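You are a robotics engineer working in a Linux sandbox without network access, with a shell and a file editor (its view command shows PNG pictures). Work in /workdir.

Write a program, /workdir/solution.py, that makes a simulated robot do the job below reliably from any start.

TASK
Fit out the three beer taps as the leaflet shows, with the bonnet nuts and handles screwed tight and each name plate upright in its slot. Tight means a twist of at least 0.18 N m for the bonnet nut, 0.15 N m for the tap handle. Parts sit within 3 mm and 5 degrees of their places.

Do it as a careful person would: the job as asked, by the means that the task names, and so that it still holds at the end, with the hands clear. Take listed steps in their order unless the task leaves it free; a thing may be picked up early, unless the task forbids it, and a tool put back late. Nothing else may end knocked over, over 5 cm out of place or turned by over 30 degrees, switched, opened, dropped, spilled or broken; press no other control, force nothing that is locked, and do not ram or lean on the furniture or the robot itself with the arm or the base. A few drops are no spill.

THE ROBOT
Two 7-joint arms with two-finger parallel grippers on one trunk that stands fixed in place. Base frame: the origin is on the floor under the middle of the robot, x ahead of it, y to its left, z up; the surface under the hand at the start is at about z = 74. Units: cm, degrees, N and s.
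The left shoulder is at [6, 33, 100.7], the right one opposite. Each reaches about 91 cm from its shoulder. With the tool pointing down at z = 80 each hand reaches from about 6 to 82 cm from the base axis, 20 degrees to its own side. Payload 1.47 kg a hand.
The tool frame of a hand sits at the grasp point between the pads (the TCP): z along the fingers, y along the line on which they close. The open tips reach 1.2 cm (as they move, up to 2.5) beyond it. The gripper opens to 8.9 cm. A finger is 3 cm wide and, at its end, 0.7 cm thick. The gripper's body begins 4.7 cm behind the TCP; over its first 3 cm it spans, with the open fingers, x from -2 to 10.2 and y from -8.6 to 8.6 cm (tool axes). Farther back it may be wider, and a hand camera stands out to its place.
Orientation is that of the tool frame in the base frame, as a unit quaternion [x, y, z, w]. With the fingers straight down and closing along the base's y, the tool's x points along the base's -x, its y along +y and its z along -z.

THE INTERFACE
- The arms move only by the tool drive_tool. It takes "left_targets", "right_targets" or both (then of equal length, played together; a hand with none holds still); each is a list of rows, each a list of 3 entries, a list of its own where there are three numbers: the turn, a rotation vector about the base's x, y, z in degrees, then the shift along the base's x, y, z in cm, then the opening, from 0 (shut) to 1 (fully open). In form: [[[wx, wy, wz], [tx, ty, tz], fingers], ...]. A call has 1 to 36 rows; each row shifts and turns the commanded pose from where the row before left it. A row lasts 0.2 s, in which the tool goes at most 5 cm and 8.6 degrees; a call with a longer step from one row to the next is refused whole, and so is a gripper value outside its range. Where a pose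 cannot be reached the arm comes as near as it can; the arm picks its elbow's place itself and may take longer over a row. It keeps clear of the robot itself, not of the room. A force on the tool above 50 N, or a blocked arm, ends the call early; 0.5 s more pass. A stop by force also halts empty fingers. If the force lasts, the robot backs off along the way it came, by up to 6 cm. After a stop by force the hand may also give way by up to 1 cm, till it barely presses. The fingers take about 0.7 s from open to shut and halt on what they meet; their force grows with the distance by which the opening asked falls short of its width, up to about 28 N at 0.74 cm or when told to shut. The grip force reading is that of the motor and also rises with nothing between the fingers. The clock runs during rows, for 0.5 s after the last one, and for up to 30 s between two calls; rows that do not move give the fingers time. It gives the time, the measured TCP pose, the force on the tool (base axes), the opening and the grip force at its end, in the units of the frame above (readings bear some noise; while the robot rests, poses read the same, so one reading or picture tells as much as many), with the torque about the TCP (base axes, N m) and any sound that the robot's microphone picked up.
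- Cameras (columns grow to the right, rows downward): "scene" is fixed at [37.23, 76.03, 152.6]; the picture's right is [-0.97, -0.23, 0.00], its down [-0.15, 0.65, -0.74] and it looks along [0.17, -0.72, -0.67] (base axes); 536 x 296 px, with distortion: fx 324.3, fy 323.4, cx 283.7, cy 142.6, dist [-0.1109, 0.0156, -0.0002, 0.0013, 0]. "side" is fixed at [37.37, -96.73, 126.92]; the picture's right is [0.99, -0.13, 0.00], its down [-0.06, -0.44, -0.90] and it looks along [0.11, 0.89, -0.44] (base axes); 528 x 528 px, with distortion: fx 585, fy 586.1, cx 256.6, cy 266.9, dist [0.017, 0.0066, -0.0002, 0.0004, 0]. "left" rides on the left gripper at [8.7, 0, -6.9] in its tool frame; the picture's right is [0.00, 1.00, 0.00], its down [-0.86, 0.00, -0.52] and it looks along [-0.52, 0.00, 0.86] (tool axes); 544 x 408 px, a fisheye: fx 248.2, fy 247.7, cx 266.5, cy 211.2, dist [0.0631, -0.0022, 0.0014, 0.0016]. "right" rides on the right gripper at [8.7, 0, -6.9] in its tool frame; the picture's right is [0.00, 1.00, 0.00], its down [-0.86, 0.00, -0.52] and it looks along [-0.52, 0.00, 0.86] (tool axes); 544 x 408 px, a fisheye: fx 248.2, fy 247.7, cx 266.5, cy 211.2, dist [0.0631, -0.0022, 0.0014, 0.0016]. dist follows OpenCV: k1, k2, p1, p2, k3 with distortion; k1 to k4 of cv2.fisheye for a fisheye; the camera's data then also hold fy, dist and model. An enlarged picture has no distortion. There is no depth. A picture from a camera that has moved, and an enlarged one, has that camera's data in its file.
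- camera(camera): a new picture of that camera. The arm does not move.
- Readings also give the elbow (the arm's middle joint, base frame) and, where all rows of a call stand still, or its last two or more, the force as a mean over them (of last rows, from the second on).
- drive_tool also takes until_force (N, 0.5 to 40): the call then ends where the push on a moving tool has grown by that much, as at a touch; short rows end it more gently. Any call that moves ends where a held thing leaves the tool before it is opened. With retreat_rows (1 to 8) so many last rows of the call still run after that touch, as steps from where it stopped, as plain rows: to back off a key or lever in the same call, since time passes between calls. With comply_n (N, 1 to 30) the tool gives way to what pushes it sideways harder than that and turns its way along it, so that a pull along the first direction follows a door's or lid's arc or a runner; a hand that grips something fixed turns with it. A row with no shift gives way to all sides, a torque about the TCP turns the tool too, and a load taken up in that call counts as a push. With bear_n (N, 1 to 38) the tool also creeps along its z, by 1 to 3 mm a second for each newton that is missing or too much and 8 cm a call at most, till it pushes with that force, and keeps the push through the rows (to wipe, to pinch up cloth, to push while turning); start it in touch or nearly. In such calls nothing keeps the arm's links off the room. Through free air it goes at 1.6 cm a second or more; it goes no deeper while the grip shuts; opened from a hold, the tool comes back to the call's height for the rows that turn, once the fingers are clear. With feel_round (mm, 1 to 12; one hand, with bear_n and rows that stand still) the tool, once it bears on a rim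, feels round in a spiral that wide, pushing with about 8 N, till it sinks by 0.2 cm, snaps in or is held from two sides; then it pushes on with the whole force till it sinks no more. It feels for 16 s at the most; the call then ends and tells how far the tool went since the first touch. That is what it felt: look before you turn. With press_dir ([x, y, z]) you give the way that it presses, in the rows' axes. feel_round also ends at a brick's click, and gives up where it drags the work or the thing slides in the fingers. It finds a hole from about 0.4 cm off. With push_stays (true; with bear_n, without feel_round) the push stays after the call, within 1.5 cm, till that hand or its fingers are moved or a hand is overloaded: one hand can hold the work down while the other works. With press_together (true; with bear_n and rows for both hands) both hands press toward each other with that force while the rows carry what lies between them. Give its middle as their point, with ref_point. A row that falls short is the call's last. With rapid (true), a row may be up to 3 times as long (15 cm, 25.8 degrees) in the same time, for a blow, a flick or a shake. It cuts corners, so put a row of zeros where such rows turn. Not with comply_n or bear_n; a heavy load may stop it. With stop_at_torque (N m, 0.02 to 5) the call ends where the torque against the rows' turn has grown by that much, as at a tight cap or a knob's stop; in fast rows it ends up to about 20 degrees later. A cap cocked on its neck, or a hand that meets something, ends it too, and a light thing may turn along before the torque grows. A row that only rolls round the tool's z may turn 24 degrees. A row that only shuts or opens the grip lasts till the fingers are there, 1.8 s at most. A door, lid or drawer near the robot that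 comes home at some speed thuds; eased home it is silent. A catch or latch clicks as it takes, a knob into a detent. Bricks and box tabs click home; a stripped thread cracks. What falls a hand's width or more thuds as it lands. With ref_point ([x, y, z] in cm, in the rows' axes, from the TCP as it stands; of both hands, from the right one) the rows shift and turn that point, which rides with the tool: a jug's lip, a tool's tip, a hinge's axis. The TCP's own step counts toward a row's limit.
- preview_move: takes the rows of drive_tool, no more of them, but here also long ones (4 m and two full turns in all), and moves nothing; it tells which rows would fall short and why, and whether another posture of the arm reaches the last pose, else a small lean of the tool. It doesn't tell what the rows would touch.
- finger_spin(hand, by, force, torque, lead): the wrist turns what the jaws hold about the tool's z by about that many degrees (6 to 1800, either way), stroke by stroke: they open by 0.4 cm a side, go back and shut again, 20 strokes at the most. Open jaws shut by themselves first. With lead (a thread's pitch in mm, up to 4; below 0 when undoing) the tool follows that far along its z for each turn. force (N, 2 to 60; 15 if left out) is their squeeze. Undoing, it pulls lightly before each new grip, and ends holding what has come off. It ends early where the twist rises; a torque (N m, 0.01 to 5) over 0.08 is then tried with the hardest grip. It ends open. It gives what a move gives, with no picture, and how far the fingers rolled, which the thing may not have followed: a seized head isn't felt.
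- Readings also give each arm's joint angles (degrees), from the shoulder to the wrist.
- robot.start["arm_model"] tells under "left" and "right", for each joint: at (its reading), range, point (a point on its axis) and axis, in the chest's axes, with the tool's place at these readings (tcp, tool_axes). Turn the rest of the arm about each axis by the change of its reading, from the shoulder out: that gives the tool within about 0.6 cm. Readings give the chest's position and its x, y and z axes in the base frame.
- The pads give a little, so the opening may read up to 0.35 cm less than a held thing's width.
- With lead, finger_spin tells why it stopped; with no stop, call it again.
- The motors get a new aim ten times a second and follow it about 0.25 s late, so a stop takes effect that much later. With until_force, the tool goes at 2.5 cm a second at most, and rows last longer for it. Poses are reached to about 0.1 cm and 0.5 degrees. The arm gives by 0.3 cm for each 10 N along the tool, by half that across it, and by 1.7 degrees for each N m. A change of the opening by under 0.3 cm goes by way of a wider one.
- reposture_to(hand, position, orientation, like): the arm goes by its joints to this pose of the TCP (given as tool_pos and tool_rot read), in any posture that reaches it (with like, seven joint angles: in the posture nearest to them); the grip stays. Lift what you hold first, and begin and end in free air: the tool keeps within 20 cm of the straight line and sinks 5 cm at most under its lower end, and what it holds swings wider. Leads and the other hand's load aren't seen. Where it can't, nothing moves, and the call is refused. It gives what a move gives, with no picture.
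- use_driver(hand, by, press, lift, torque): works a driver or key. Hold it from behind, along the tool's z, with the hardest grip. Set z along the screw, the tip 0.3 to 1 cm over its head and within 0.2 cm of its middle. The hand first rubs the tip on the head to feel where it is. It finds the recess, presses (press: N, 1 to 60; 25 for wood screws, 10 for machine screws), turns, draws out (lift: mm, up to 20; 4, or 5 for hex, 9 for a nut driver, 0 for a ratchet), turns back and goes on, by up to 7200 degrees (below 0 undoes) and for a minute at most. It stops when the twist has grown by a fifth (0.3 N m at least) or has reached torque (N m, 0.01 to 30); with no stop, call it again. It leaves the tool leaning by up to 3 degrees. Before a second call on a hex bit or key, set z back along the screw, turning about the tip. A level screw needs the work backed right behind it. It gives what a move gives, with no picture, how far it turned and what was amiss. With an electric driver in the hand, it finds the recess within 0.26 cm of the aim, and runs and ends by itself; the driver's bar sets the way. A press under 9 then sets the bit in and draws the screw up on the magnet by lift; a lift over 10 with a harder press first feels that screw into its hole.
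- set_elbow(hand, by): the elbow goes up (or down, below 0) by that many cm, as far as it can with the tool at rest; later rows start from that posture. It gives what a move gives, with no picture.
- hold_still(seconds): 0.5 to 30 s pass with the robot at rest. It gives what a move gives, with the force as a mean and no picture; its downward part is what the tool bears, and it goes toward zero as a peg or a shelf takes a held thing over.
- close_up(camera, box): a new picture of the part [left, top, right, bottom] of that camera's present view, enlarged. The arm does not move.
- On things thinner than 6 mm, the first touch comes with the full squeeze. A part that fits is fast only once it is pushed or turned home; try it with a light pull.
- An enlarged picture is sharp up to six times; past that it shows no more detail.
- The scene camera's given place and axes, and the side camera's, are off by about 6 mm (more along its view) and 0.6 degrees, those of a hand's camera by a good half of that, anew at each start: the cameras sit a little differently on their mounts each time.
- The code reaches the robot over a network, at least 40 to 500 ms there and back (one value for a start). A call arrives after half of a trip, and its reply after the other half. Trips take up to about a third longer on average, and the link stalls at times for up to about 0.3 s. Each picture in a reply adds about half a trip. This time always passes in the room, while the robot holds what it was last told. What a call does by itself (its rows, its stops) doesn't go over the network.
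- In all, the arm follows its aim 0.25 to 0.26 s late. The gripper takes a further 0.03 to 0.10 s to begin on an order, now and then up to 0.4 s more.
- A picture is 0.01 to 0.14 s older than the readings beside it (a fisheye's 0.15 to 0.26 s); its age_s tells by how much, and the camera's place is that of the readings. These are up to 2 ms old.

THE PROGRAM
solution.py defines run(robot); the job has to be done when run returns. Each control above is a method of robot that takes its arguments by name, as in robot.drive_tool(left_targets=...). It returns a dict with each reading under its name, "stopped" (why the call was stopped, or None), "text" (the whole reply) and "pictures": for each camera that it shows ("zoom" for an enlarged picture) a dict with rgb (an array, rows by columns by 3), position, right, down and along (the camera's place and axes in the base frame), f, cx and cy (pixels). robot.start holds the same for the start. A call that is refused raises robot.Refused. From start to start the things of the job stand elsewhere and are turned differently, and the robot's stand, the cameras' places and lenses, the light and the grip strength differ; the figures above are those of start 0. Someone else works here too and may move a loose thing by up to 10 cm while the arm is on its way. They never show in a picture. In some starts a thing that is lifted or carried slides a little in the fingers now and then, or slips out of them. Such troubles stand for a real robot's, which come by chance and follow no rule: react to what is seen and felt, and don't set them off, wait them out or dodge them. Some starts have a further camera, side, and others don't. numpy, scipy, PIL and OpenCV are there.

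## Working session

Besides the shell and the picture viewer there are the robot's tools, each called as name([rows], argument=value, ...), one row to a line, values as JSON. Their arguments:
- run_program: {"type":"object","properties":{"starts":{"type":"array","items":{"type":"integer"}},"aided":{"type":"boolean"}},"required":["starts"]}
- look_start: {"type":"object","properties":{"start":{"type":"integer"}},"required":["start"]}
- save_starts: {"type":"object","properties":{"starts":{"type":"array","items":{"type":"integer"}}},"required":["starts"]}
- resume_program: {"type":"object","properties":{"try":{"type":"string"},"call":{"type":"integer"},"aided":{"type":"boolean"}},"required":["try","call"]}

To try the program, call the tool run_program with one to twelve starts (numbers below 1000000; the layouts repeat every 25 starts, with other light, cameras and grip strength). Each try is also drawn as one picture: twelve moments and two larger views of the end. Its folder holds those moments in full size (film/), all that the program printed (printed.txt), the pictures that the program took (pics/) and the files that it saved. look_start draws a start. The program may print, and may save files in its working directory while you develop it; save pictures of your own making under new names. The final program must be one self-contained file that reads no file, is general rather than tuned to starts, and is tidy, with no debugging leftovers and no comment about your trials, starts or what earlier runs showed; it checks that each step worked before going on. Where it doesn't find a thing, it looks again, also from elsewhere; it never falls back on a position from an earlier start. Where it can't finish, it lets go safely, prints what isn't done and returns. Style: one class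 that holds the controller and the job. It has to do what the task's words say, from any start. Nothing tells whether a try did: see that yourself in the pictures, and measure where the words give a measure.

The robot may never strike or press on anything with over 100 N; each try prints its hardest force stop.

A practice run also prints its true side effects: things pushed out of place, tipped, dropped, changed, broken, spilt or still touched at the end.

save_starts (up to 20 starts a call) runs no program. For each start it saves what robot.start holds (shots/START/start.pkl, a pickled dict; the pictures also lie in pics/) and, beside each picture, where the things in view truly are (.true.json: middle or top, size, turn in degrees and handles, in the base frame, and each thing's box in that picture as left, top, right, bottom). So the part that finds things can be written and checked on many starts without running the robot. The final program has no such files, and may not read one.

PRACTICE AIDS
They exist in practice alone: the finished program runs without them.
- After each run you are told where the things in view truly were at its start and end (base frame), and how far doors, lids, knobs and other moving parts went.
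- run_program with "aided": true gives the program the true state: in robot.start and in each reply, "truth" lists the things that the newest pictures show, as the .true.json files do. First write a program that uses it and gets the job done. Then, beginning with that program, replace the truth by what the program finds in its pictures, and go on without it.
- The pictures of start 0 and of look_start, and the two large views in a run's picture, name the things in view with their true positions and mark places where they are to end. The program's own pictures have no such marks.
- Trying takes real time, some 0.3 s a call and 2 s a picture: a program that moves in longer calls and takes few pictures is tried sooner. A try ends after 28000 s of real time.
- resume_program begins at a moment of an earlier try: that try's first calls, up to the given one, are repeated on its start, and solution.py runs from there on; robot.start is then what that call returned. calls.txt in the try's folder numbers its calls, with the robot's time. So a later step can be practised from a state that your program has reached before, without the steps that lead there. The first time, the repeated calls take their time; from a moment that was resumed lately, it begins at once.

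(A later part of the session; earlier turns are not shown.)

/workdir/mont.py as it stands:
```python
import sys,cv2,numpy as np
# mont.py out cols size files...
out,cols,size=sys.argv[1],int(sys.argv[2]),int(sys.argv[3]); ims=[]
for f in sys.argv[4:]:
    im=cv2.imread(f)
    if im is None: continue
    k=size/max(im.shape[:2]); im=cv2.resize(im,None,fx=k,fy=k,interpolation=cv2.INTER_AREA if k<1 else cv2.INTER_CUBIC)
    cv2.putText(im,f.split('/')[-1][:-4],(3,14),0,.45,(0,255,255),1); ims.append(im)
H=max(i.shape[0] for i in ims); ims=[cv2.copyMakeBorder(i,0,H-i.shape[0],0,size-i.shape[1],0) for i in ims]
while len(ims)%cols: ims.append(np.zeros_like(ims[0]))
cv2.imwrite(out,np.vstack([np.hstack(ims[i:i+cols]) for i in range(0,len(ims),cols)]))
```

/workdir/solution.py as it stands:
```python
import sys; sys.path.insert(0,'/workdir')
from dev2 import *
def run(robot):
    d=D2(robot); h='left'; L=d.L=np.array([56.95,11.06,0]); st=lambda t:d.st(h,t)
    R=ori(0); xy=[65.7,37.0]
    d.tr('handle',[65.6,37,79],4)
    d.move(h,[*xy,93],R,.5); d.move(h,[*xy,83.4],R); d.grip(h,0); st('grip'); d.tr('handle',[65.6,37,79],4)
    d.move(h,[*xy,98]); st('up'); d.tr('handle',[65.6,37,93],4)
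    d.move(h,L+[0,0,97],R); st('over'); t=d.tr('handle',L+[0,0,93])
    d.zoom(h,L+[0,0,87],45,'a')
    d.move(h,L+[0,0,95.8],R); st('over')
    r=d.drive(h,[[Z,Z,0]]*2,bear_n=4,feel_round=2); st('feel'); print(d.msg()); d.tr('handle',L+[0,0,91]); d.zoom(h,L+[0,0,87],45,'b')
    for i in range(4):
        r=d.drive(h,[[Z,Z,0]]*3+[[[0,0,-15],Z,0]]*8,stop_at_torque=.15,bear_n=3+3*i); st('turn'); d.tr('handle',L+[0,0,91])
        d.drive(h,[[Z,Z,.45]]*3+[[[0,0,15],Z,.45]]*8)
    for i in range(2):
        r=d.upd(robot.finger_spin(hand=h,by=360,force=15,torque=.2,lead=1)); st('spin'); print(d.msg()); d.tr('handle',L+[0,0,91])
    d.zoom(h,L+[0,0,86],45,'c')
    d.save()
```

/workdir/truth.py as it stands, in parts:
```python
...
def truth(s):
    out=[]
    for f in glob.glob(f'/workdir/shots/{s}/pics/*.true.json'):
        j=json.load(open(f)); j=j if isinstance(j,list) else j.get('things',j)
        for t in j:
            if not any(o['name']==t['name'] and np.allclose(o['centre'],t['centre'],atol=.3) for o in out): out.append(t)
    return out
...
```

```bash
cd /workdir
cat > job.py <<'EOF'
"""Fit out three beer taps: rail, name plates, ball washers, bonnet nuts, collars and handles.

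Lengths are in cm, angles in degrees, and poses are 4 x 4 matrices in the base frame.
"""
from types import SimpleNamespace

import cv2
import numpy as np
from scipy.ndimage import gaussian_filter1d
from scipy.optimize import least_squares
from scipy.spatial.transform import Rotation

HANDS = ("left", "right")
SIDE = {"left": 1, "right": -1}
X, Y, Z = np.eye(3)
FULL_OPENING = 8.88
MOUNT = np.array([8.68, 0.0, -7.0])
LENS_AXES = np.array([[0.0, 1.0, 0.0], [-0.856, 0.0, -0.517], [-0.517, 0.0, 0.856]])
REACH = 64.2

TABLE = 74.0
BLOCK = np.array([2.68, 16.9, 5.0])


class TapFitter:
    """The controller and the job."""

    class Setback(Exception):
        """A step did not work as planned."""

    def __init__(self, robot):
        self.robot = robot
        self.reading = robot.start
        self.shift = {hand: np.zeros(3) for hand in HANDS}
        self.mount_error = {hand: np.zeros(6) for hand in HANDS}
        self.aim = {hand: self.tool(hand) for hand in HANDS}
        self.opening = {hand: min(FULL_OPENING, self.reading[hand + "_opening"]) for hand in HANDS}
        self.lens = {hand: robot.start["pictures"][hand] for hand in HANDS}
        chest = self.pose(self.reading["chest position"], np.array(self.reading["chest axes"]).T)
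        self.arm = {}
        for hand, model in robot.start["arm_model"].items():
            self.arm[hand] = SimpleNamespace(
                at=np.array(model["at"]), limits=np.array(model["range"]),
                points=self.carry(chest, np.array(model["point"])),
                axes=np.array(model["axis"]) @ chest[:3, :3].T,
                tool=chest @ self.pose(model["tcp"], np.array(model["tool_axes"]).T))
        self.hand_clouds = {}

    # ------------------------------------------------------------------ geometry

    @staticmethod
    def turn(vector):
        """The matrix of a rotation vector."""
        return cv2.Rodrigues(np.radians(np.asarray(vector, float)))[0]

    @staticmethod
    def turn_of(matrix):
        """The rotation vector of a matrix."""
        return np.degrees(cv2.Rodrigues(np.ascontiguousarray(matrix[:3, :3]))[0].ravel())

    @staticmethod
    def pose(position=(0, 0, 0), axes=np.eye(3)):
        matrix = np.eye(4)
        matrix[:3, :3], matrix[:3, 3] = axes, position
        return matrix

    @staticmethod
    def carry(pose, points):
        return np.asarray(points, float) @ pose[:3, :3].T + pose[:3, 3]

    @staticmethod
    def unit(vectors):
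        return vectors / np.maximum(np.linalg.norm(vectors, axis=-1, keepdims=True), 1e-9)

    def shifted(self, pose, by):
        return self.pose(pose[:3, 3] + by, pose[:3, :3])

    def downward(self, yaw, pitch=0.0, roll=0.0):
        """Tool axes with the fingers down; a positive pitch raises the camera's side."""
        return self.turn(Z * yaw) @ self.turn(X * roll) @ self.turn(Y * (180 - pitch))

    def swing(self, start, end):
        """The least rotation vector that takes one direction to another."""
        axis = np.cross(start, end)
        return self.unit(axis) * np.degrees(np.arctan2(np.linalg.norm(axis), start @ end))

    # ------------------------------------------------------------------ the arms

    def forward(self, hand, angles):
        """The tool's pose, and each joint's point and axis, at these joint angles."""
        arm = self.arm[hand]
        axes, points = np.empty((7, 3)), np.empty((7, 3))
        rotation, offset = np.eye(3), np.zeros(3)
        for i, change in enumerate(angles - arm.at):
            axes[i], points[i] = rotation @ arm.axes[i], rotation @ arm.points[i] + offset
            step = self.turn(axes[i] * change)
            rotation, offset = step @ rotation, step @ (offset - points[i]) + points[i]
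        return self.pose(offset, rotation) @ arm.tool, points, axes

    def solve(self, hand, pose, angles, rounds=6):
        """Joint angles near the given ones for a pose, or None where the arm does not get there."""
        angles = np.array(angles, float)
        for _ in range(rounds):
            tool, points, axes = self.forward(hand, angles)
            error = np.r_[(pose[:3, 3] - tool[:3, 3]) / 20, np.radians(self.turn_of(pose @ np.linalg.inv(tool)))]
            if np.abs(error).max() < 0.004:
                return angles if np.linalg.norm(points[5] - points[1]) < REACH else None
            jacobian = np.vstack([np.cross(axes, tool[:3, 3] - points).T / 20, axes.T])
            inverse = jacobian.T @ np.linalg.inv(jacobian @ jacobian.T + 0.002 * np.eye(6))
            upright = np.zeros(7)
            upright[2] = -0.1 * np.radians(angles[2])
            step = np.degrees(inverse @ (error - jacobian @ upright) + upright)
            angles += step * min(1.0, 25 / np.abs(step).max())
        return None

    def within_limits(self, hand, angles, margin=6.0):
        limits = self.arm[hand].limits
        return angles is not None and bool(np.all((angles > limits[:, 0] + margin) & (angles < limits[:, 1] - margin)))

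    def posture(self, hand, pose, margin=10.0):
        """Joint angles for a pose with the elbow up, or None where it is out of reach."""
        arm = self.arm[hand]
        out = pose[:3, 3] - 25 * pose[:3, 2] - arm.points[1]
        if not 24 < np.linalg.norm(out) < REACH + 8:
            return None
        angles = np.array([np.degrees(np.arctan2(out[1], out[0])) * arm.axes[0, 2], 0, 0, 95, 0, 70, 0])
        tool, _, axes = self.forward(hand, angles)
        swung = self.turn(self.swing(tool[:3, 2], pose[:3, 2])) @ tool[:3, :3]
        angles[6] = self.turn_of(swung.T @ pose[:3, :3])[2] * np.sign(axes[6] @ tool[:3, 2])
        angles = self.solve(hand, pose, angles, rounds=14)
        if angles is not None:
            angles[6] = (angles[6] + 180) % 360 - 180
        return angles if self.within_limits(hand, angles, margin) else None

    def line(self, start, end, extra_twist=0, step=4.5, turn=8.0):
        """Poses along a straight move, one for each row; extra_twist takes the wrist the other way round."""
        swing = self.swing(start[:3, 2], end[:3, 2])
        twist = self.turn_of((self.turn(swing) @ start[:3, :3]).T @ end[:3, :3])[2]
        twist -= 360 * extra_twist * np.sign(twist)
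        shift = end[:3, 3] - start[:3, 3]
        rows = int(max(1, np.ceil(np.linalg.norm(shift) / step), np.ceil(np.hypot(np.linalg.norm(swing), twist) / turn)))
        return [self.pose(start[:3, 3] + t * shift, self.turn(t * swing) @ start[:3, :3] @ self.turn(Z * t * twist))
                for t in np.arange(1, rows + 1) / rows]

    def trace(self, hand, poses, angles):
        """The joint angles at the end of a path, or None where the arm cannot follow it."""
        for pose in poses:
            angles = self.solve(hand, pose, angles)
            if not self.within_limits(hand, angles, margin=1.0):
                return None
        return angles

    # ------------------------------------------------------------------ moving

    def tool(self, hand):
        return self.pose(np.array(self.reading[hand + "_tool_pos"]) + self.shift[hand],
                         Rotation.from_quat(self.reading[hand + "_tool_rot"]).as_matrix())

    def joints(self, hand):
        return np.array(self.reading[hand + "_joint angles"], float)

    def call(self, name, **arguments):
        reply = getattr(self.robot, name)(**arguments)
        if "left_tool_pos" in reply:
            self.reading = reply
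        return reply

    def follow(self, hand, poses, opening=None, **options):
        """Drive through the poses, one row each. Returns why the arm stopped, or None."""
        if opening is not None:
            self.opening[hand] = opening
        for first in range(0, len(poses), 36):
            rows = []
            for pose in poses[first:first + 36]:
                last, self.aim[hand] = self.aim[hand], pose
                rows.append([self.turn_of(pose[:3, :3] @ last[:3, :3].T).tolist(),
                             (pose[:3, 3] - last[:3, 3]).tolist(), float(self.opening[hand] / FULL_OPENING)])
            stopped = self.call("drive_tool", **{hand + "_targets": rows}, **options)["stopped"]
            if stopped or "bear_n" in options:
                self.aim[hand] = self.tool(hand)
            if stopped:
                return stopped
        return None

    # ------------------------------------------------------------------ cameras

    def picture(self, hand, data):
        """A picture with its camera tied to the tool's reading."""
        view = SimpleNamespace(
            hand=hand, rgb=data.get("rgb"), given_axes=np.array([data["right"], data["down"], data["along"]], float),
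            focal=np.array([data["f"], data.get("fy", data["f"])]), centre=np.array([data["cx"], data["cy"]]),
            fisheye=data["dist"] if data.get("model") == "fisheye" else None,
            read_tool=self.shifted(self.tool(hand), -self.shift[hand]), opening=self.reading[hand + "_opening"])
        return self.mounted(view)

    def mounted(self, view, error=None, shift=None):
        """Set a view's place and axes from the calibration of its camera."""
        error = self.mount_error[view.hand] if error is None else error
        view.tool = self.shifted(view.read_tool, self.shift[view.hand] if shift is None else shift)
        view.eye = self.carry(view.tool, MOUNT + error[:3])
        view.axes = view.given_axes @ self.turn(view.tool[:3, :3] @ error[3:]).T
        return view

    def snapshot(self, hand):
        return self.picture(hand, self.call("camera", camera=hand)["pictures"][hand])

    def close_up(self, hand, point, radius):
        """An enlarged picture of the given radius round a point."""
        right, down, along = LENS_AXES @ self.tool(hand)[:3, :3].T
        view = self.picture(hand, dict(self.lens[hand], right=right, down=down, along=along))
        size = np.array(view.rgb.shape[1::-1])
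        half = int(np.clip(view.focal[0] * radius / np.linalg.norm(point - view.eye), 45, size.min() // 2))
        middle = np.clip(self.project(view, point), half, size - half).astype(int)
        box = [*(middle - half).tolist(), *(middle + half).tolist()]
        return self.picture(hand, self.call("close_up", camera=hand, box=box)["pictures"]["zoom"])

    @staticmethod
    def project(view, points):
        local = (np.asarray(points, float) - view.eye) @ view.axes.T
        if view.fisheye is None:
            scale = 1 / np.maximum(local[..., 2], 1e-3)
        else:
            radius = np.maximum(np.hypot(local[..., 0], local[..., 1]), 1e-9)
            angle = np.minimum(np.arctan2(radius, local[..., 2]), 1.6)
            scale = angle * np.polyval([*view.fisheye[::-1], 1], angle ** 2) / radius
        return local[..., :2] * scale[..., None] * view.focal + view.centre

    def viewpoints(self, eye, target):
        """Tool poses that put the camera at eye, with the target in the part of the picture that no finger hides."""
        sight = self.unit(np.array([-0.72, 0.0, 0.70]) * 0 + self.turn(Y * 10) @ LENS_AXES[2])
        wanted = self.unit(np.asarray(target, float) - eye)
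        base = self.turn(self.swing(sight, wanted))
        poses = [self.turn(wanted * roll) @ base for roll in range(0, 360, 20)]
        return [self.pose(eye - axes @ MOUNT, axes) for axes in poses]
EOF
cat > t1.py <<'EOF'
import pickle,time,numpy as np
from job import *
np.set_printoptions(suppress=True,precision=2,linewidth=200)
class R: pass
def load(s):
    r=R(); r.start=pickle.load(open(f'shots/{s}/start.pkl','rb')); return TapFitter(r)
if __name__=='__main__':
  for s in(0,18):
    j=load(s)
    for h in HANDS:
        T,P,A=j.forward(h,j.joints(h)); print(T[:3,3],j.tool(h)[:3,3],j.joints(h),j.posture(h,j.tool(h),0))
        t=time.time()
        for p,yaw,pitch in(([57,11*SIDE[h],85],150,0),([75,6*SIDE[h],88],90*SIDE[h],30),([82,30*SIDE[h],77],10,35),([58,5*SIDE[h],77],0,60),([30,10*SIDE[h],77],180,0)):
            print('  ',p,yaw,pitch,j.posture(h,j.pose(p,j.downward(yaw,pitch)),0))
        print(time.time()-t)
  print(j.downward(0),j.downward(0,30),j.turn(Y*10)@LENS_AXES[2])
EOF
python3 t1.py
```

```text
[ 37.54  11.07 109.77] [ 37.55  11.12 109.76] [  51.7  -18.6  -13.8  113.7   -4.4   84.4 -141. ] [  34.74  -18.01    0.01  113.81    0.     84.2  -145.28]
   [57, 11, 85] 150 0 [ 23.34  23.61   0.01 105.78  -0.    50.6   -6.67]
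   [75, 6, 88] 90 30 None
   [82, 30, 77] 10 35 [   8.62   55.55   -8.4    81.71  -13.22    9.4  -151.67]
   [58, 5, 77] 0 60 [  36.83   32.39   -0.66  121.24 -128.33   40.45  -23.45]
   [30, 10, 77] 180 0 [ 43.77  -0.6    0.01 157.22   0.    23.38  43.75]
0.02118086814880371
[ 40.07 -23.16 103.8 ] [ 40.08 -23.16 103.82] [  76.6  -38.6  -45.4  127.3  -26.7   82.8 -138.2] [  16.12  -24.35   -0.01  128.83   -0.03   75.4  -163.86]
   [57, -11, 85] 150 0 [ 23.32  23.56  -0.02 105.85   0.01  50.58  53.32]
   [75, -6, 88] -90 30 None
   [82, -30, 77] 10 35 [ -2.01  55.21   5.68  82.58   8.48   7.87 161.78]
   [58, -5, 77] 0 60 [  36.8    32.36   -0.65  121.29 -128.32   40.47  -23.41]
   [30, -10, 77] 180 0 [ 43.77  -0.63  -0.02 157.25  -0.    23.37  43.78]
0.021260738372802734
[ 46.2    2.76 113.6 ] [ 46.2    2.78 113.59] [  23.1    7.2   15.4   80.7   -1.9   92.3 -141.7] [  36.93    6.95    0.     80.75    0.     92.29 -143.07]
   [57, 11, 85] 150 0 [ 23.32  23.55  -0.   105.88   0.    50.56  -6.67]
   [75, 6, 88] 90 30 None
   [82, 30, 77] 10 35 [   8.6    55.5    -8.41   81.8   -13.24    9.34 -151.65]
   [58, 5, 77] 0 60 [  36.77   32.35   -0.63  121.3  -128.34   40.47  -23.43]
   [30, 10, 77] 180 0 [ 43.77  -0.67  -0.   157.29  -0.01  23.37  43.78]
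0.020746707916259766
[ 42.32 -40.17 107.85] [ 42.28 -40.13 107.82] [-61.5 -28.9  38.6 118.9  17.6  84.6 151.8] [-11.1  -21.15   0.01 119.67  -0.    81.47 168.89]
   [57, -11, 85] 150 0 [ 23.35  23.58   0.   105.83   0.    50.58  53.35]
   [75, -6, 88] -90 30 None
   [82, -30, 77] 10 35 [ -1.97  55.24   5.68  82.54   8.46   7.89 161.8 ]
   [58, -5, 77] 0 60 [  36.83   32.37   -0.65  121.28 -128.31   40.47  -23.44]
   [30, -10, 77] 180 0 [ 43.81  -0.61   0.01 157.24   0.    23.37  43.8 ]
0.020531415939331055
[[-1.  0.  0.]
 [ 0.  1.  0.]
 [-0.  0. -1.]] [[-0.87  0.    0.5 ]
 [ 0.    1.    0.  ]
 [-0.5   0.   -0.87]] [-0.36  0.    0.93]
```

```bash
cd /workdir; python3 - <<'EOF'
s=open('job.py').read()
s=s.replace("sight = self.unit(np.array([-0.72, 0.0, 0.70]) * 0 + self.turn(Y * 10) @ LENS_AXES[2])","sight = self.turn(Y * 10) @ LENS_AXES[2]")
s+='''
    # ------------------------------------------------------------------ shapes

    def box(self, centre, half, axes=np.eye(3)):
        return SimpleNamespace(pose=self.pose(centre, axes), half=np.array(half, float), round=False)

    def rod(self, start, end, radius):
        start, end = np.array(start, float), np.array(end, float)
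        length = np.linalg.norm(end - start)
        along = (end - start) / length
        axes = self.turn(self.swing(Z, along * np.copysign(1, along[2])))
        return SimpleNamespace(pose=self.pose((start + end) / 2, axes), half=np.array([radius, radius, length / 2]),
                               round=True)

    def placed(self, pose, shapes):
        return [SimpleNamespace(pose=pose @ shape.pose, half=shape.half, round=shape.round) for shape in shapes]

    def skin(self, shape, spacing):
        """Points on the surface of a shape."""
        steps = [np.linspace(-1, 1, int(np.ceil(2 * half / spacing)) + 1) for half in shape.half]
        grid = np.stack(np.meshgrid(*steps), -1).reshape(-1, 3)
        grid = grid[np.abs(grid).max(1) > 0.999]
        if shape.round:
            grid[:, :2] = self.unit(grid[:, :2]) * np.abs(grid[:, :2]).max(1, keepdims=True)
        return self.carry(shape.pose, grid * shape.half)

    @staticmethod
    def tip(opening):
        """How far the fingertips reach beyond the TCP."""
        return np.sqrt(5.5 ** 2 - (opening / 2 - 0.9) ** 2) - 2.95

    def hand_shapes(self, opening):
        """The gripper as boxes in its tool frame; the two pads come first."""
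        tip, gap = self.tip(opening), opening / 2
        outer = np.array([gap + 2.6, tip - 6.14])
        base = np.array([3.5, -9.09])
        along = self.unit(outer - base)
        elbow = base + 4.5 * along + 2.0 * np.array([along[1], -along[0]])
        shapes = [self.box([0, side * (gap + 0.35), tip - 2.1], [1.55, 0.35, 2.1]) for side in (1, -1)]
        for side in (1, -1):
            shapes.append(self.box([0, side * (gap + 1.0), tip - 2.5], [0.85, 0.3, 1.6]))
            for start, end, width in ((np.array([gap + 1.15, tip - 4.5]), outer, 1.3), (outer, elbow, 0.65),
                                      (elbow, base, 0.65)):
                middle, span = (start + end) / 2, end - start
                shapes.append(self.box([0, side * middle[0], middle[1]], [width, 0.6, np.linalg.norm(span) / 2 + 0.45],
                                       self.turn(X * -side * np.degrees(np.arctan2(*span)))))
        return shapes + [
            self.box([0, 0, -6.3], [2.6, 5.2, 1.7]), self.box([0, 0, -9.75], [3.2, 5.1, 1.75]),
            self.box([0, 0, -13.25], [3.75, 4.7, 1.75]), self.box([-4.5, 0, -10.2], [1.4, 2.5, 2.0]),
            self.box([6.05, 0, -10.8], [2.9, 0.55, 0.55], self.turn(Y * -33)),
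            self.box([9.3, 0, -8.3], [1.25, 1.25, 1.25], self.turn(Y * -31)),
            self.rod([0, 0, -15], [0, 0, -29], 4.6)]

    def hand_mask(self, view):
        """The pixels of a view that show the scene and not the hand itself."""
        mask = np.ones(view.rgb.shape[:2], np.uint8)
        for shape in self.hand_shapes(view.opening)[:11]:
            pixels = self.project(view, self.carry(view.tool, self.skin(shape, 1.0)))
            cv2.fillConvexPoly(mask, cv2.convexHull(np.clip(pixels, -5000, 5000).astype(np.int32)), 0)
        if view.fisheye is not None:
            columns, rows = np.meshgrid(*map(np.arange, mask.shape[::-1]))
            mask[np.hypot(columns - view.centre[0], rows - view.centre[1]) > 1.12 * view.focal[0]] = 0
        grow = 2 * int(view.focal[0] * 0.035) + 1
        return cv2.erode(mask, np.ones((grow, grow), np.uint8))

    # ------------------------------------------------------------------ maps of the table

    @staticmethod
    def grid(low, high, height, cell):
        xs, ys = (np.arange(low[i], high[i], cell) for i in range(2))
        return np.stack([*np.meshgrid(xs, ys, indexing="ij"), np.full((len(xs), len(ys)), height)], -1)

    def sample(self, view, image, points):
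        pixels = self.project(view, points).astype(np.float32)
        return cv2.remap(image, pixels[..., 0], pixels[..., 1], cv2.INTER_LINEAR, borderValue=0)

    def develop(self, view):
        """Give a wide view its mask and its colours as logarithms against the table top."""
        view.mask = self.hand_mask(view)
        colours = np.log(cv2.GaussianBlur(view.rgb.astype(np.float32), (0, 0), 0.6) + 8)
        points = self.grid((38, -45), (80, 45), TABLE, 1.0)
        table = self.sample(view, colours, points)[self.sample(view, view.mask, points) > 0]
        view.colours = colours - np.median(table, axis=0)
        return view

    def spot_block(self, views):
        """The rough middle of the tap block, the one long dark bar on the table, and how well it stands out."""
        points = self.grid((35, -50), (95, 50), TABLE + 10, 0.5)
        total, weight = 0, 0
        for view in views:
            seen = self.sample(view, view.mask, points).astype(np.float32)
            colours = self.sample(view, view.colours, points)
            total = total + seen * np.clip(-colours[..., 1] / 0.4, 0, 1) * np.clip((colours[..., 2] - colours[..., 1] + 0.05) / 0.1, 0, 1)
            weight = weight + seen
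        dark, seen = total / np.maximum(weight, 1e-3), np.minimum(weight, 1)
        sums = [[cv2.boxFilter(image, -1, size, normalize=False) for image in (dark, seen)] for size in ((67, 11), (83, 31))]
        inside = sums[0][0] / (sums[0][1] + 100)
        around = (sums[1][0] - sums[0][0]) / (sums[1][1] - sums[0][1] + 1)
        score = inside - around
        best = np.unravel_index(score.argmax(), score.shape)
        return points[best][:2], score[best]
'''
open('job.py','w').write(s)
EOF
cat > t2.py <<'EOF'
from t1 import *
from truth import truth
for s in range(25):
    j=load(s); V=[j.develop(j.picture(h,j.lens[h])) for h in HANDS]
    g=min((t['centre'] for t in truth(s) if t['name']=='name plate'),key=lambda c:c[0]); b=np.array(g[:2])+[7.75,27]
    p,sc=j.spot_block(V); print(s,b,p-b,round(sc,2))
    if s==0: cv2.imwrite('pics/m.png',np.hstack([(v.rgb*(.5+.5*v.mask[...,None])+60*(1-v.mask[...,None])).astype(np.uint8)[...,::-1] for v in V]))
EOF
python3 t2.py
```

```text
0 [64.75  1.  ] [-1.25 -1.  ] 0.41
1 [ 64.75 -14.  ] [ 2.75 63.5 ] 0.27
2 [59.75 11.  ] [26.25 -4.  ] 0.38
3 [64.75  6.  ] [-1.25 -1.5 ] 0.38
4 [64.75  1.  ] [24.75  6.5 ] 0.51
5 [64.75  1.  ] [-1.75 -1.5 ] 0.43
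6 [59.75  1.  ] [-5.75 -0.5 ] 0.28
7 [54.75  1.  ] [-5.75 -2.  ] 0.38
8 [59.75 11.  ] [-5.75 -2.5 ] 0.32
9 [54.75  6.  ] [-3.25 -1.  ] 0.33
10 [74.75 -4.  ] [-0.75 -1.  ] 0.35
11 [64.75  1.  ] [-0.25 -0.5 ] 0.39
12 [59.75  6.  ] [-5.75 -1.5 ] 0.37
13 [54.75 11.  ] [-5.75 -0.5 ] 0.39
14 [69.75 16.  ] [-1.75 -7.5 ] 0.23
15 [64.75  6.  ] [25.75 -0.5 ] 0.31
16 [59.75  1.  ] [28.75 -4.  ] 0.4
17 [59.75  6.  ] [-0.25 -0.5 ] 0.33
18 [69.75 -9.  ] [-3.75  0.  ] 0.28
19 [64.75 16.  ] [-1.25 -1.5 ] 0.4
20 [59.75 11.  ] [-0.75 -1.  ] 0.3
21 [59.75  1.  ] [26.25 -5.  ] 0.32
22 [59.75  6.  ] [-3.75 -3.  ] 0.33
23 [64.75 16.  ] [ 0.25 -1.  ] 0.36
24 [69.75  1.  ] [24.75  4.5 ] 0.49
```

View /workdir/pics/m.png

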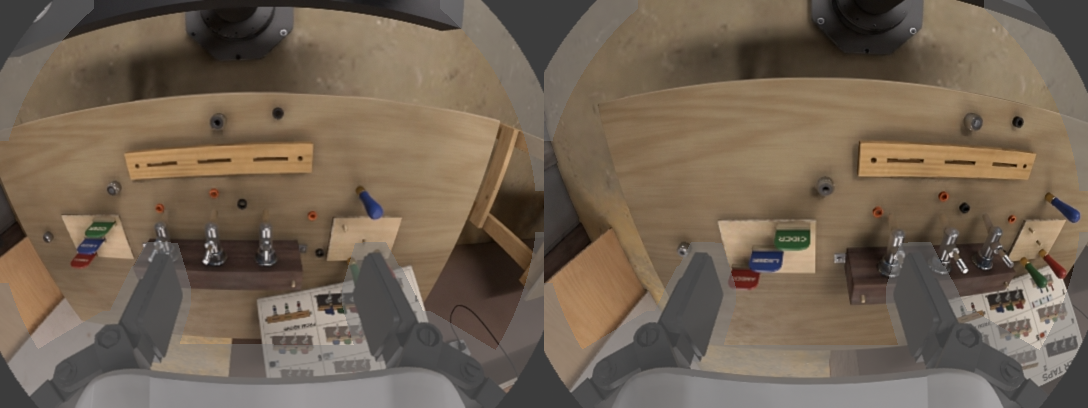

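```bash
cd /workdir; python3 - <<'EOF'
s=open('job.py').read()
s=s.replace('''        self.hand_clouds = {}
''','''        self.hand_clouds = {}
        self.load = {hand: None for hand in HANDS}
        self.fixtures = {"unknown": [self.box([55, 0, TABLE + 7], [35, 70, 7]), self.box([95, 0, TABLE + 13], [25, 70, 13])]}
        self.parts = []
''')
s+='''
    # ------------------------------------------------------------------ routes

    def obstacles(self, without=()):
        shapes = [shape for group in self.fixtures.values() for shape in group]
        for part in self.parts:
            if part.pose is not None and not any(part is other for other in [*without, *self.load.values()]):
                shapes += self.placed(part.pose, self.part_shapes(part.kind))
        return shapes

    @staticmethod
    def distances(points, shapes, far=3.0):
        """How far each point is from the nearest shape, up to far; below zero inside one."""
        nearest = np.full(len(points), far)
        if not shapes:
            return nearest
        spans = np.array([np.abs(shape.pose[:3, :3]) @ shape.half + far for shape in shapes])
        middles = np.array([shape.pose[:3, 3] for shape in shapes])
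        low = np.flatnonzero(points[:, 2] < (middles + spans)[:, 2].max())
        if len(low) == 0:
            return nearest
        x, y, z = np.ascontiguousarray(points[low].T)
        bounds = np.array([[x.min(), y.min(), z.min()], [x.max(), y.max(), z.max()]])
        for i in np.flatnonzero(((middles + spans > bounds[0]) & (middles - spans < bounds[1])).all(1)):
            shape, middle, span = shapes[i], middles[i], spans[i]
            near = low[(np.abs(y - middle[1]) < span[1]) & (np.abs(x - middle[0]) < span[0]) & (z < middle[2] + span[2])]
            local = np.abs((points[near] - middle) @ shape.pose[:3, :3])
            if shape.round:
                local[:, 0], local[:, 1] = np.hypot(local[:, 0], local[:, 1]), -far
            local -= shape.half
            gap = np.linalg.norm(np.maximum(local, 0), axis=1) + np.minimum(local.max(1), 0)
            nearest[near] = np.minimum(nearest[near], gap)
        return nearest

    def hand_cloud(self, opening):
        key = round(float(opening), 1)
        if key not in self.hand_clouds:
            shapes = self.hand_shapes(key)
            spacings = [0.6] * 2 + [0.8] * 8 + [1.2] * 6 + [2.5]
            self.hand_clouds[key] = np.vstack([self.skin(*pair) for pair in zip(shapes, spacings)])
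        return self.hand_clouds[key]

    def moving_cloud(self, hand):
        """Points on the hand and on what it holds, in the tool frame."""
        part = self.load[hand]
        if part is None:
            return self.hand_cloud(self.opening[hand])
        return np.vstack([self.hand_cloud(self.reading[hand + "_opening"]), self.part_cloud(part.kind, part.in_hand)])

    def clearances(self, cloud, poses, shapes):
        """The least gap between the cloud and the shapes at each pose."""
        poses = np.array(poses)
        points = cloud @ poses[:, :3, :3].transpose(0, 2, 1) + poses[:, None, :3, 3]
        return self.distances(points.reshape(-1, 3), shapes).reshape(len(poses), -1).min(1)

    def routes(self, start, goal):
        """Lists of corners between two poses, the shorter ones first."""
        yield [goal]
        ends = np.array([start[:3, 3], goal[:3, 3]])
        for height in np.arange(ends[:, 2].max(), 116, 3.0):
            yield [self.pose([*ends[0, :2], height], start[:3, :3]), self.pose([*ends[1, :2], height], goal[:3, :3]), goal]
        for near in (52, 44, 36):
            for rise in (0, 4, 8, 14, 22):
                tops = [self.shifted(end, Z * rise * (end[2, 3] < 96)) for end in (start, goal)]
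                height = max(top[2, 3] for top in tops)
                pulled = [self.pose([min(near, top[0, 3]), top[1, 3], height], top[:3, :3]) for top in tops]
                yield [tops[0], *pulled, tops[1], goal]

    def plan_route(self, hand, goal):
        """The rows of a route to the goal that the arm can follow and that keeps clear of everything, or None."""
        start, cloud = self.aim[hand], self.moving_cloud(hand)
        shapes = self.obstacles() + [self.box([50, 0, TABLE - 5], [80, 90, 5])]
        end_gaps = self.clearances(cloud, [start, goal], shapes)
        for corners in self.routes(start, goal):
            for extra_twist in (0, 1):
                legs = [(a, b, extra_twist * (np.abs(a - b)[:3, :3].max() > 1e-6))
                        for a, b in zip([start] + corners, corners) if np.abs(a - b).max() > 1e-6]
                rows = [pose for a, b, twist in legs for pose in self.line(a, b, twist) + [b]][:-1]
                if not rows:
                    return [goal]
                if self.trace(hand, rows, self.joints(hand)) is None:
                    continue
                fine = np.array([pose for leg in legs for pose in self.line(*leg, step=1.5)])
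                wanted = np.min([np.full(len(fine), 1.8)] + [
                    gap - 0.15 + 0.25 * np.linalg.norm(fine[:, :3, 3] - end[:3, 3], axis=1)
                    for gap, end in zip(end_gaps, (start, goal))], axis=0)
                if np.all(self.clearances(cloud, fine, shapes) >= wanted):
                    return rows
        return None

    def arrived(self, hand, goal):
        error = np.linalg.inv(goal) @ self.tool(hand)
        return np.linalg.norm(error[:3, 3]) < 0.6 and np.linalg.norm(self.turn_of(error)) < 2.5

    def travel(self, hand, goal, opening=None):
        if opening is not None:
            self.opening[hand] = opening
        rows = self.plan_route(hand, goal)
        if rows is None:
            raise self.Setback("no free way for the %s arm" % hand)
        stopped = self.follow(hand, rows)
        if stopped or not self.arrived(hand, goal):
            self.aim[hand] = self.tool(hand)
            raise self.Setback("the %s arm did not arrive" % hand)

    def view_from(self, hand, eye, target, yaw=None):
        """Bring the camera to eye, looking at the target; yaw is the turn of the hand to prefer."""
        liked = self.aim[hand][:3, :3] if yaw is None else self.downward(yaw)
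        poses = sorted(self.viewpoints(np.array(eye, float), target), key=lambda pose: -np.sum(pose[:3, :3] * liked))
        gaps = self.clearances(self.hand_cloud(self.opening[hand]), poses, self.obstacles())
        for pose, gap in zip(poses, gaps):
            if gap > 1.5 and self.posture(hand, pose, margin=15) is not None and self.plan_route(hand, pose):
                self.travel(hand, pose)
                return True
        return False
'''
open('job.py','w').write(s)
EOF
cat > devjob.py <<'EOF'
import sys,time,pickle; sys.path.insert(0,'/workdir')
from job import *
np.set_printoptions(suppress=True,precision=2,linewidth=200)
class Dev(TapFitter):
    def __init__(s,robot):
        s.log=[]; s.tag='start'; s.t0=time.time(); s.truths={}; TapFitter.__init__(s,robot)
    def call(s,name,**a):
        r=TapFitter.call(s,name,**a)
        if 'pictures' in r and r['pictures'] and name in('camera','close_up') and a['camera'] in HANDS:
            s.log.append(dict(tag=s.tag,hand=a['camera'],data=list(r['pictures'].values())[0],reading={k:v for k,v in s.reading.items() if k not in('pictures','arm_model')}))
        return r
    def save(s):
        pickle.dump(dict(start=s.robot.start,log=s.log),open('log.pkl','wb'))
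    def msg(s): return [l for l in s.reading['text'].split('\n') if not l.startswith(('left_','right_','chest','clock','left joints','right joints'))]
EOF
cat > solution.py <<'EOF'
import sys; sys.path.insert(0,'/workdir')
from devjob import *
def run(robot):
    j=Dev(robot); T=time.strftime('%H:%M:%S')
    pl=[t['centre'] for t in robot.start['truth'] if t['name']=='name plate']; B=np.array([*(np.array(min(pl)[:2])+[7.75,27]),0])
    def view(h,tag,eye,tg,yaw,zoom=None):
        j.tag=tag; q0=j.joints(h)
        try: ok=j.view_from(h,eye,tg,yaw)
        except j.Setback as e: ok=str(e)
        print(tag,ok,j.reading['clock'],j.joints(h),j.posture(h,j.aim[h],0),file=log,flush=True)
        if ok is not True: print(tag,ok,j.msg())
        j.snapshot(h) if zoom is None else j.close_up(h,np.array(tg,float),zoom)
    log=open('joints.txt','w')
    view('right','r0',[38,-42,113],[42,-42,74],None)
    view('left','l1',[38,10,113],[44,10,74],None)
    j.tag='leaf'; j.close_up('left',B+[21,28,87],22)
    view('left','l3',[74,12,115],[70,12,74],150)
    view('left','l2',[72,42,115],[70,42,74],180)
    j.fixtures={'a':[j.box(B+[-10,0,80],[18,70,6]),j.box(B+[28,30,87],[16,40,14])]}
    view('left','lc',B+[2,4,110],B+[-2,5,84],180,15)
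    view('left','lb',B+[-10,24,104],B+[-3,8,84],-90,15)
    view('left','la',B+[-24,6,100],B+[-5,3,81],20,16)
    view('left','l0',[38,42,113],[42,42,74],90)
    view('right','r2',[74,-42,115],[72,-42,74],180)
    view('right','r3',[76,-14,115],[72,-14,74],210)
    view('right','rc',B+[2,-4,110],B+[-2,-5,84],180,15)
    view('right','rb',B+[-10,-24,104],B+[-3,-8,84],90,15)
    view('right','ra',B+[-24,-6,100],B+[-5,-3,81],-20,16)
    view('right','r1',[38,-12,113],[44,-12,74],-60)
    t=j.reading['clock']; a=j.aim['right']
    r=j.call('reposture_to',hand='right',position=a[:3,3].tolist(),orientation=Rotation.from_matrix(a[:3,:3]).as_quat().tolist())
    print('repost',r['clock']-t,j.joints('right'),j.tool('right')[:3,3]-a[:3,3],j.msg(),file=log)
    print(robot.preview_move(right_targets=[[[0,0,0],[20,0,0],1]]*4)['text'],file=log)
    print(T,time.strftime('%H:%M:%S'),j.reading['clock']); j.save()
EOF
```

```text
(no output)
```

run_program(starts=[0,10,5,17], aided=true)

```text
start 0: the program ran to its end; ended at 69 s after 32 calls; force stops 0; side effects: none; picture: runs/017_start0/film.png
truly, at the start (base frame, cm): slotted oak rail middle [43.5, 1.9, 74.8], turned -89.0 degrees; ball washer middle [53.8, -11.1, 74.4], turned -88.0 degrees; lever collar middle [52.8, 6.4, 74.5], turned -14.0 degrees; name plate middle [67.0, -36.0, 77.6], turned -90.0 degrees; ball washer middle [50.5, 1.0, 74.4], turned -127.0 degrees; lever collar middle [65.6, 23.2, 74.5], turned -19.0 degrees; name plate middle [57.0, -26.0, 77.6], turned -90.0 degrees; ball washer middle [55.6, 20.5, 74.4], turned 121.0 degrees; lever collar middle [35.4, 13.1, 74.5], turned -86.0 degrees; name plate middle [62.0, -31.0, 77.6], turned -90.0 degrees; bonnet nut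 middle [36.6, 3.0, 75.0], turned 18.0 degrees; tap handle middle [65.6, 37.0, 79.6], turned 131.0 degrees; bonnet nut middle [48.7, -20.5, 75.0], turned 22.0 degrees; tap handle middle [67.8, 31.1, 79.6], turned -98.0 degrees; bonnet nut middle [62.5, -48.8, 75.0], turned 9.0 degrees; tap handle middle [49.9, 29.8, 78.7], turned 33.0 degrees
truly, at the end (base frame, cm): slotted oak rail middle [43.5, 1.9, 74.8], turned -89.0 degrees; ball washer middle [53.8, -11.1, 74.4], turned -88.0 degrees; lever collar middle [52.8, 6.4, 74.5], turned -14.0 degrees; name plate middle [67.0, -36.0, 77.6], turned -90.0 degrees; ball washer middle [50.5, 1.0, 74.4], turned -127.0 degrees; lever collar middle [65.6, 23.2, 74.5], turned -19.0 degrees; name plate middle [57.0, -26.0, 77.6], turned -90.0 degrees; ball washer middle [55.6, 20.5, 74.4], turned 121.0 degrees; lever collar middle [35.4, 13.1, 74.5], turned -86.0 degrees; name plate middle [62.0, -31.0, 77.6], turned -90.0 degrees; bonnet nut middle [36.6, 3.0, 75.0], turned 18.0 degrees; tap handle middle [65.6, 37.0, 79.6], turned 131.0 degrees; bonnet nut middle [48.7, -20.5, 75.0], turned 22.0 degrees; tap handle middle [67.8, 31.1, 79.6], turned -98.0 degrees; bonnet nut middle [62.5, -48.8, 75.0], turned 9.0 degrees; tap handle middle [49.9, 29.8, 78.7], turned 33.0 degrees
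19:55:50 19:57:26 69.1

start 10: the program ran to its end; ended at 67 s after 32 calls; force stops 0; side effects: none; picture: runs/017_start10/film.png
truly, at the start (base frame, cm): slotted oak rail middle [68.0, 1.9, 74.8], turned 89.0 degrees; ball washer middle [61.6, -4.0, 74.4], turned -26.0 degrees; lever collar middle [45.5, 24.2, 74.5], turned 31.0 degrees; name plate middle [77.0, -41.0, 77.6], turned -90.0 degrees; ball washer middle [56.5, 18.2, 74.4], turned 132.0 degrees; lever collar middle [55.3, 12.0, 74.5], turned -13.0 degrees; name plate middle [67.0, -31.0, 77.6], turned -90.0 degrees; ball washer middle [62.6, 23.5, 74.4], turned -153.0 degrees; lever collar middle [73.8, 47.4, 74.5], turned -127.0 degrees; name plate middle [72.0, -36.0, 77.6], turned -90.0 degrees; bonnet nut middle [57.2, -5.9, 75.0], turned -6.0 degrees; tap handle middle [67.9, 25.8, 76.1], turned 52.0 degrees; bonnet nut middle [53.6, -38.1, 75.0], turned 9.0 degrees; tap handle middle [77.4, 14.7, 78.7], turned -161.0 degrees; bonnet nut middle [64.0, -24.6, 75.0], turned 64.0 degrees; tap handle middle [79.4, 45.5, 75.2], turned 73.0 degrees
truly, at the end (base frame, cm): slotted oak rail middle [68.0, 1.9, 74.8], turned 89.0 degrees; ball washer middle [61.6, -4.0, 74.4], turned -26.0 degrees; lever collar middle [45.5, 24.2, 74.5], turned 31.0 degrees; name plate middle [77.0, -41.0, 77.6], turned -90.0 degrees; ball washer middle [56.5, 18.2, 74.4], turned 132.0 degrees; lever collar middle [55.3, 12.0, 74.5], turned -13.0 degrees; name plate middle [67.0, -31.0, 77.6], turned -90.0 degrees; ball washer middle [62.6, 23.5, 74.4], turned -153.0 degrees; lever collar middle [73.8, 47.4, 74.5], turned -127.0 degrees; name plate middle [72.0, -36.0, 77.6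], turned -90.0 degrees; bonnet nut middle [57.2, -5.9, 75.0], turned -6.0 degrees; tap handle middle [67.9, 25.8, 76.1], turned 52.0 degrees; bonnet nut middle [53.6, -38.1, 75.0], turned 9.0 degrees; tap handle middle [77.4, 14.7, 78.7], turned -161.0 degrees; bonnet nut middle [64.0, -24.6, 75.0], turned 64.0 degrees; tap handle middle [79.4, 45.5, 75.2], turned 73.0 degrees
lc the left arm did not arrive []
l0 the left arm did not arrive []
19:55:54 19:57:29 66.6

start 5: the program ran to its end; ended at 62 s after 32 calls; force stops 0; side effects: none; picture: runs/017_start5/film.png
truly, at the start (base frame, cm): slotted oak rail middle [40.0, -0.7, 74.8], turned -87.0 degrees; ball washer middle [58.6, -5.0, 74.4], turned 140.0 degrees; lever collar middle [67.6, 49.6, 74.5], turned 32.0 degrees; name plate middle [67.0, -36.0, 77.6], turned -90.0 degrees; ball washer middle [60.9, 4.4, 74.4], turned 57.0 degrees; lever collar middle [70.1, 41.0, 74.5], turned 102.0 degrees; name plate middle [57.0, -26.0, 77.6], turned -90.0 degrees; ball washer middle [47.6, 24.4, 74.4], turned -15.0 degrees; lever collar middle [38.6, 29.0, 74.5], turned 39.0 degrees; name plate middle [62.0, -31.0, 77.6], turned -90.0 degrees; bonnet nut middle [48.5, -20.6, 75.0], turned 15.0 degrees; tap handle middle [44.7, 33.5, 78.7], turned -123.0 degrees; bonnet nut middle [43.9, -29.6, 75.0], turned 0.0 degrees; tap handle middle [69.0, 10.9, 78.7], turned -150.0 degrees; bonnet nut middle [83.9, -31.5, 75.0], turned -145.0 degrees; tap handle middle [48.8, 14.4, 78.7], turned 103.0 degrees
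truly, at the end (base frame, cm): slotted oak rail middle [40.0, -0.7, 74.8], turned -87.0 degrees; ball washer middle [58.6, -5.0, 74.4], turned 140.0 degrees; lever collar middle [67.6, 49.6, 74.5], turned 32.0 degrees; name plate middle [67.0, -36.0, 77.6], turned -90.0 degrees; ball washer middle [60.9, 4.4, 74.4], turned 57.0 degrees; lever collar middle [70.1, 41.0, 74.5], turned 102.0 degrees; name plate middle [57.0, -26.0, 77.6], turned -90.0 degrees; ball washer middle [47.6, 24.4, 74.4], turned -15.0 degrees; lever collar middle [38.6, 29.0, 74.5], turned 39.0 degrees; name plate middle [62.0, -31.0, 77.6], turned -90.0 degrees; bonnet nut middle [48.5, -20.6, 75.0], turned 15.0 degrees; tap handle middle [44.7, 33.5, 78.7], turned -123.0 degrees; bonnet nut middle [43.9, -29.6, 75.0], turned 0.0 degrees; tap handle middle [69.0, 10.9, 78.7], turned -150.0 degrees; bonnet nut middle [83.9, -31.5, 75.0], turned -145.0 degrees; tap handle middle [48.8, 14.4, 78.7], turned 103.0 degrees
19:55:51 19:57:22 62.4

start 17: the program ran to its end; ended at 75 s after 32 calls; force stops 0; side effects: none; picture: runs/017_start17/film.png
truly, at the start (base frame, cm): slotted oak rail middle [40.3, 11.7, 74.8], turned -87.0 degrees; ball washer middle [31.9, 5.1, 74.4], turned -171.0 degrees; name plate middle [62.0, -31.0, 77.6], turned -90.0 degrees; ball washer middle [54.4, 12.4, 74.4], turned -71.0 degrees; lever collar middle [46.7, 48.8, 74.5], turned 19.0 degrees; name plate middle [52.0, -21.0, 77.6], turned -90.0 degrees; ball washer middle [41.6, 44.8, 74.4], turned 132.0 degrees; lever collar middle [28.6, 25.9, 74.5], turned -21.0 degrees; name plate middle [57.0, -26.0, 77.6], turned -90.0 degrees; bonnet nut middle [65.5, -18.5, 75.0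], turned 35.0 degrees; tap handle middle [49.7, 25.1, 78.7], turned 134.0 degrees; bonnet nut middle [49.7, 0.5, 75.0], turned 160.0 degrees; tap handle middle [47.2, 44.1, 78.7], turned 161.0 degrees; bonnet nut middle [54.2, -44.4, 75.0], turned 123.0 degrees; tap handle middle [56.1, 36.0, 79.6], turned -68.0 degrees
truly, at the end (base frame, cm): slotted oak rail middle [40.3, 11.7, 74.8], turned -87.0 degrees; ball washer middle [31.9, 5.1, 74.4], turned -171.0 degrees; lever collar middle [64.8, 22.7, 74.5], turned -11.0 degrees; name plate middle [62.0, -31.0, 77.6], turned -90.0 degrees; ball washer middle [54.4, 12.4, 74.4], turned -71.0 degrees; lever collar middle [46.7, 48.8, 74.5], turned 19.0 degrees; name plate middle [52.0, -21.0, 77.6], turned -90.0 degrees; ball washer middle [41.6, 44.8, 74.4], turned 132.0 degrees; lever collar middle [28.6, 25.9, 74.5], turned -21.0 degrees; name plate middle [57.0, -26.0, 77.6], turned -90.0 degrees; bonnet nut middle [65.5, -18.5, 75.0], turned 35.0 degrees; tap handle middle [49.7, 25.1, 78.7], turned 134.0 degrees; bonnet nut middle [49.7, 0.5, 75.0], turned 160.0 degrees; tap handle middle [47.2, 44.1, 78.7], turned 161.0 degrees; bonnet nut middle [54.2, -44.4, 75.0], turned 123.0 degrees; tap handle middle [56.1, 36.0, 79.6], turned -68.0 degrees
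19:55:45 19:57:29 74.8
```

```bash
cd /workdir; cat runs/017_start0/joints.txt | cut -c1-400; echo; head -8 runs/017_start10/joints.txt; ls runs/017_start0/pics | head -8; python3 - <<'EOF'
import pickle,cv2
L=pickle.load(open('runs/017_start10/log.pkl','rb'))['log']
for e in L: cv2.imwrite(f"pics/v_{e['tag']}.png",e['data']['rgb'][...,::-1])
EOF
python3 mont.py pics/m.png 4 490 pics/v_{l0,l1,l2,l3,r0,r1,r2,r3,la,lb,lc,leaf,ra,rb,rc}.png
```

```text
r0 True 10.3 [ 14.3  -6.4 -18.1 110.6 -10.   89.4 158.3] [ -5.12  -6.63  -0.16 110.93  -8.35  89.12 156.23]
l1 True 12.7 [  48.     4.4  -21.4   98.1    7.1   88.9 -154.3] [  27.48    3.93    0.01   98.35    5.66   88.76 -153.24]
l3 True 19.2 [ 44.3  25.9 -38.1  77.5  21.4  67.2 -14.4] [16.09 21.35  0.21 79.    3.07 63.89 -4.37]
l2 True 21.8 [ 35.   16.7 -51.8  93.5  20.4  59.4 -21.8] [ -9.7   10.86   0.26  94.82   3.52  56.27 -10.98]
lc True 24.8 [ 61.8  19.5 -39.9  92.4   8.9  61.3  12.9] [28.51 15.61 -0.38 92.9  -5.54 60.41 21.92]
lb True 28.5 [ 64.6  -3.2 -47.3 121.3  12.4  40.2 100.2] [ 16.64  -2.05   0.19 121.26  16.03  40.58  97.7 ]
la True 36.7 [ 104.3  -14.8  -72.   129.9  -32.8   32.4 -120.6] [  30.24   -4.57    0.21  131.38   -6.89   27.84 -138.76]
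l0 True 40.9 [  52.3  -49.4  -63.   120.3  -21.9   85.7 -100.5] [ -35.18  -14.16    0.43  120.79   18.27   84.33 -139.5 ]
r2 True 46.4 [  7.   15.8 -18.8  89.4   9.7  57.6 -14.3] [ -9.42  14.82   0.24  89.52   3.34  57.56 -10.51]
r3 True 49.4 [19.3 24.9 -7.5 74.4  7.6 65.3 -9. ] [13.68 24.88  0.21 73.73  3.71 65.79 -6.81]
rc True 51.5 [35.6 17.9 -6.6 90.1 -3.5 61.1 22.6] [30.29 17.53 -0.44 90.19 -5.84 61.35 23.75]
rb True 55.4 [ 33.1  -0.7 -13.8 120.2  14.8  39.6 100.8] [ 18.84  -1.01   0.23 120.22  14.87  40.03 100.69]
ra True 64.3 [  40.2   -2.    -7.6  128.7   -9.4   28.4 -134.7] [  32.39   -2.67    0.08  129.16   -8.68   28.36 -135.34]
r1 True 67.8 [  32.   -19.3  -15.4  126.5   13.9   69.3 -108.7] [  14.45  -18.87   -0.35  126.3    19.11   71.11 -113.27]
repost 1.2999999999999972 [  32.   -19.6  -15.4  126.6   13.8   69.4 -108.7] [ 0.03  0.03 -0.06] []
right hand would fall short: row 2, 3, 4 (row 2: the arm is stretched; short by 10.8 cm and 0.0 degrees; no clear posture reaches the last pose from here)

r0 True 10.2 [  9.   -6.5 -13.3 110.4  -9.6  89.5 157.7] [ -5.12  -6.64  -0.16 110.96  -8.36  89.1  156.24]
l1 True 11.8 [  30.3    4.6   -3.1   97.     6.    89.3 -153.6] [  27.48    3.93    0.01   98.37    5.67   88.73 -153.24]
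l3 True 17.5 [ 31.6  22.7 -20.2  78.1  12.2  65.   -9.3] [16.1  21.28  0.21 79.11  3.07 63.84 -4.36]
l2 True 20.0 [ 16.4  12.2 -29.2  94.7  11.3  57.1 -16.3] [ -9.7   10.79   0.26  94.91   3.52  56.22 -10.98]
lc the left arm did not arrive 23.9 [ 35.   47.8 -17.   43.1   8.6  78.8  15.5] [28.2  46.57 -0.6  43.89 -4.34 78.17 19.97]
lb True 28.4 [ 45.4  21.6 -32.   94.9  29.2  48.6  92.2] [ 16.98  18.7    1.7   95.04  12.95  45.41 102.3 ]
la True 36.4 [  25.1   15.5    5.1  107.4   -8.2   31.7 -139.5] [  30.58   15.58   -0.77  106.3    -5.21   32.67 -140.94]
l0 the left arm did not arrive 40.0 [  -4.1  -16.7  -27.3  122.5   11.7   81.1 -133.8] [ -35.34  -14.73    0.21  122.23   18.39   83.18 -140.3 ]
000_left.json
000_left.png
000_right.json
000_right.png
000_scene.json
000_scene.png
000_side.json
000_side.png
```

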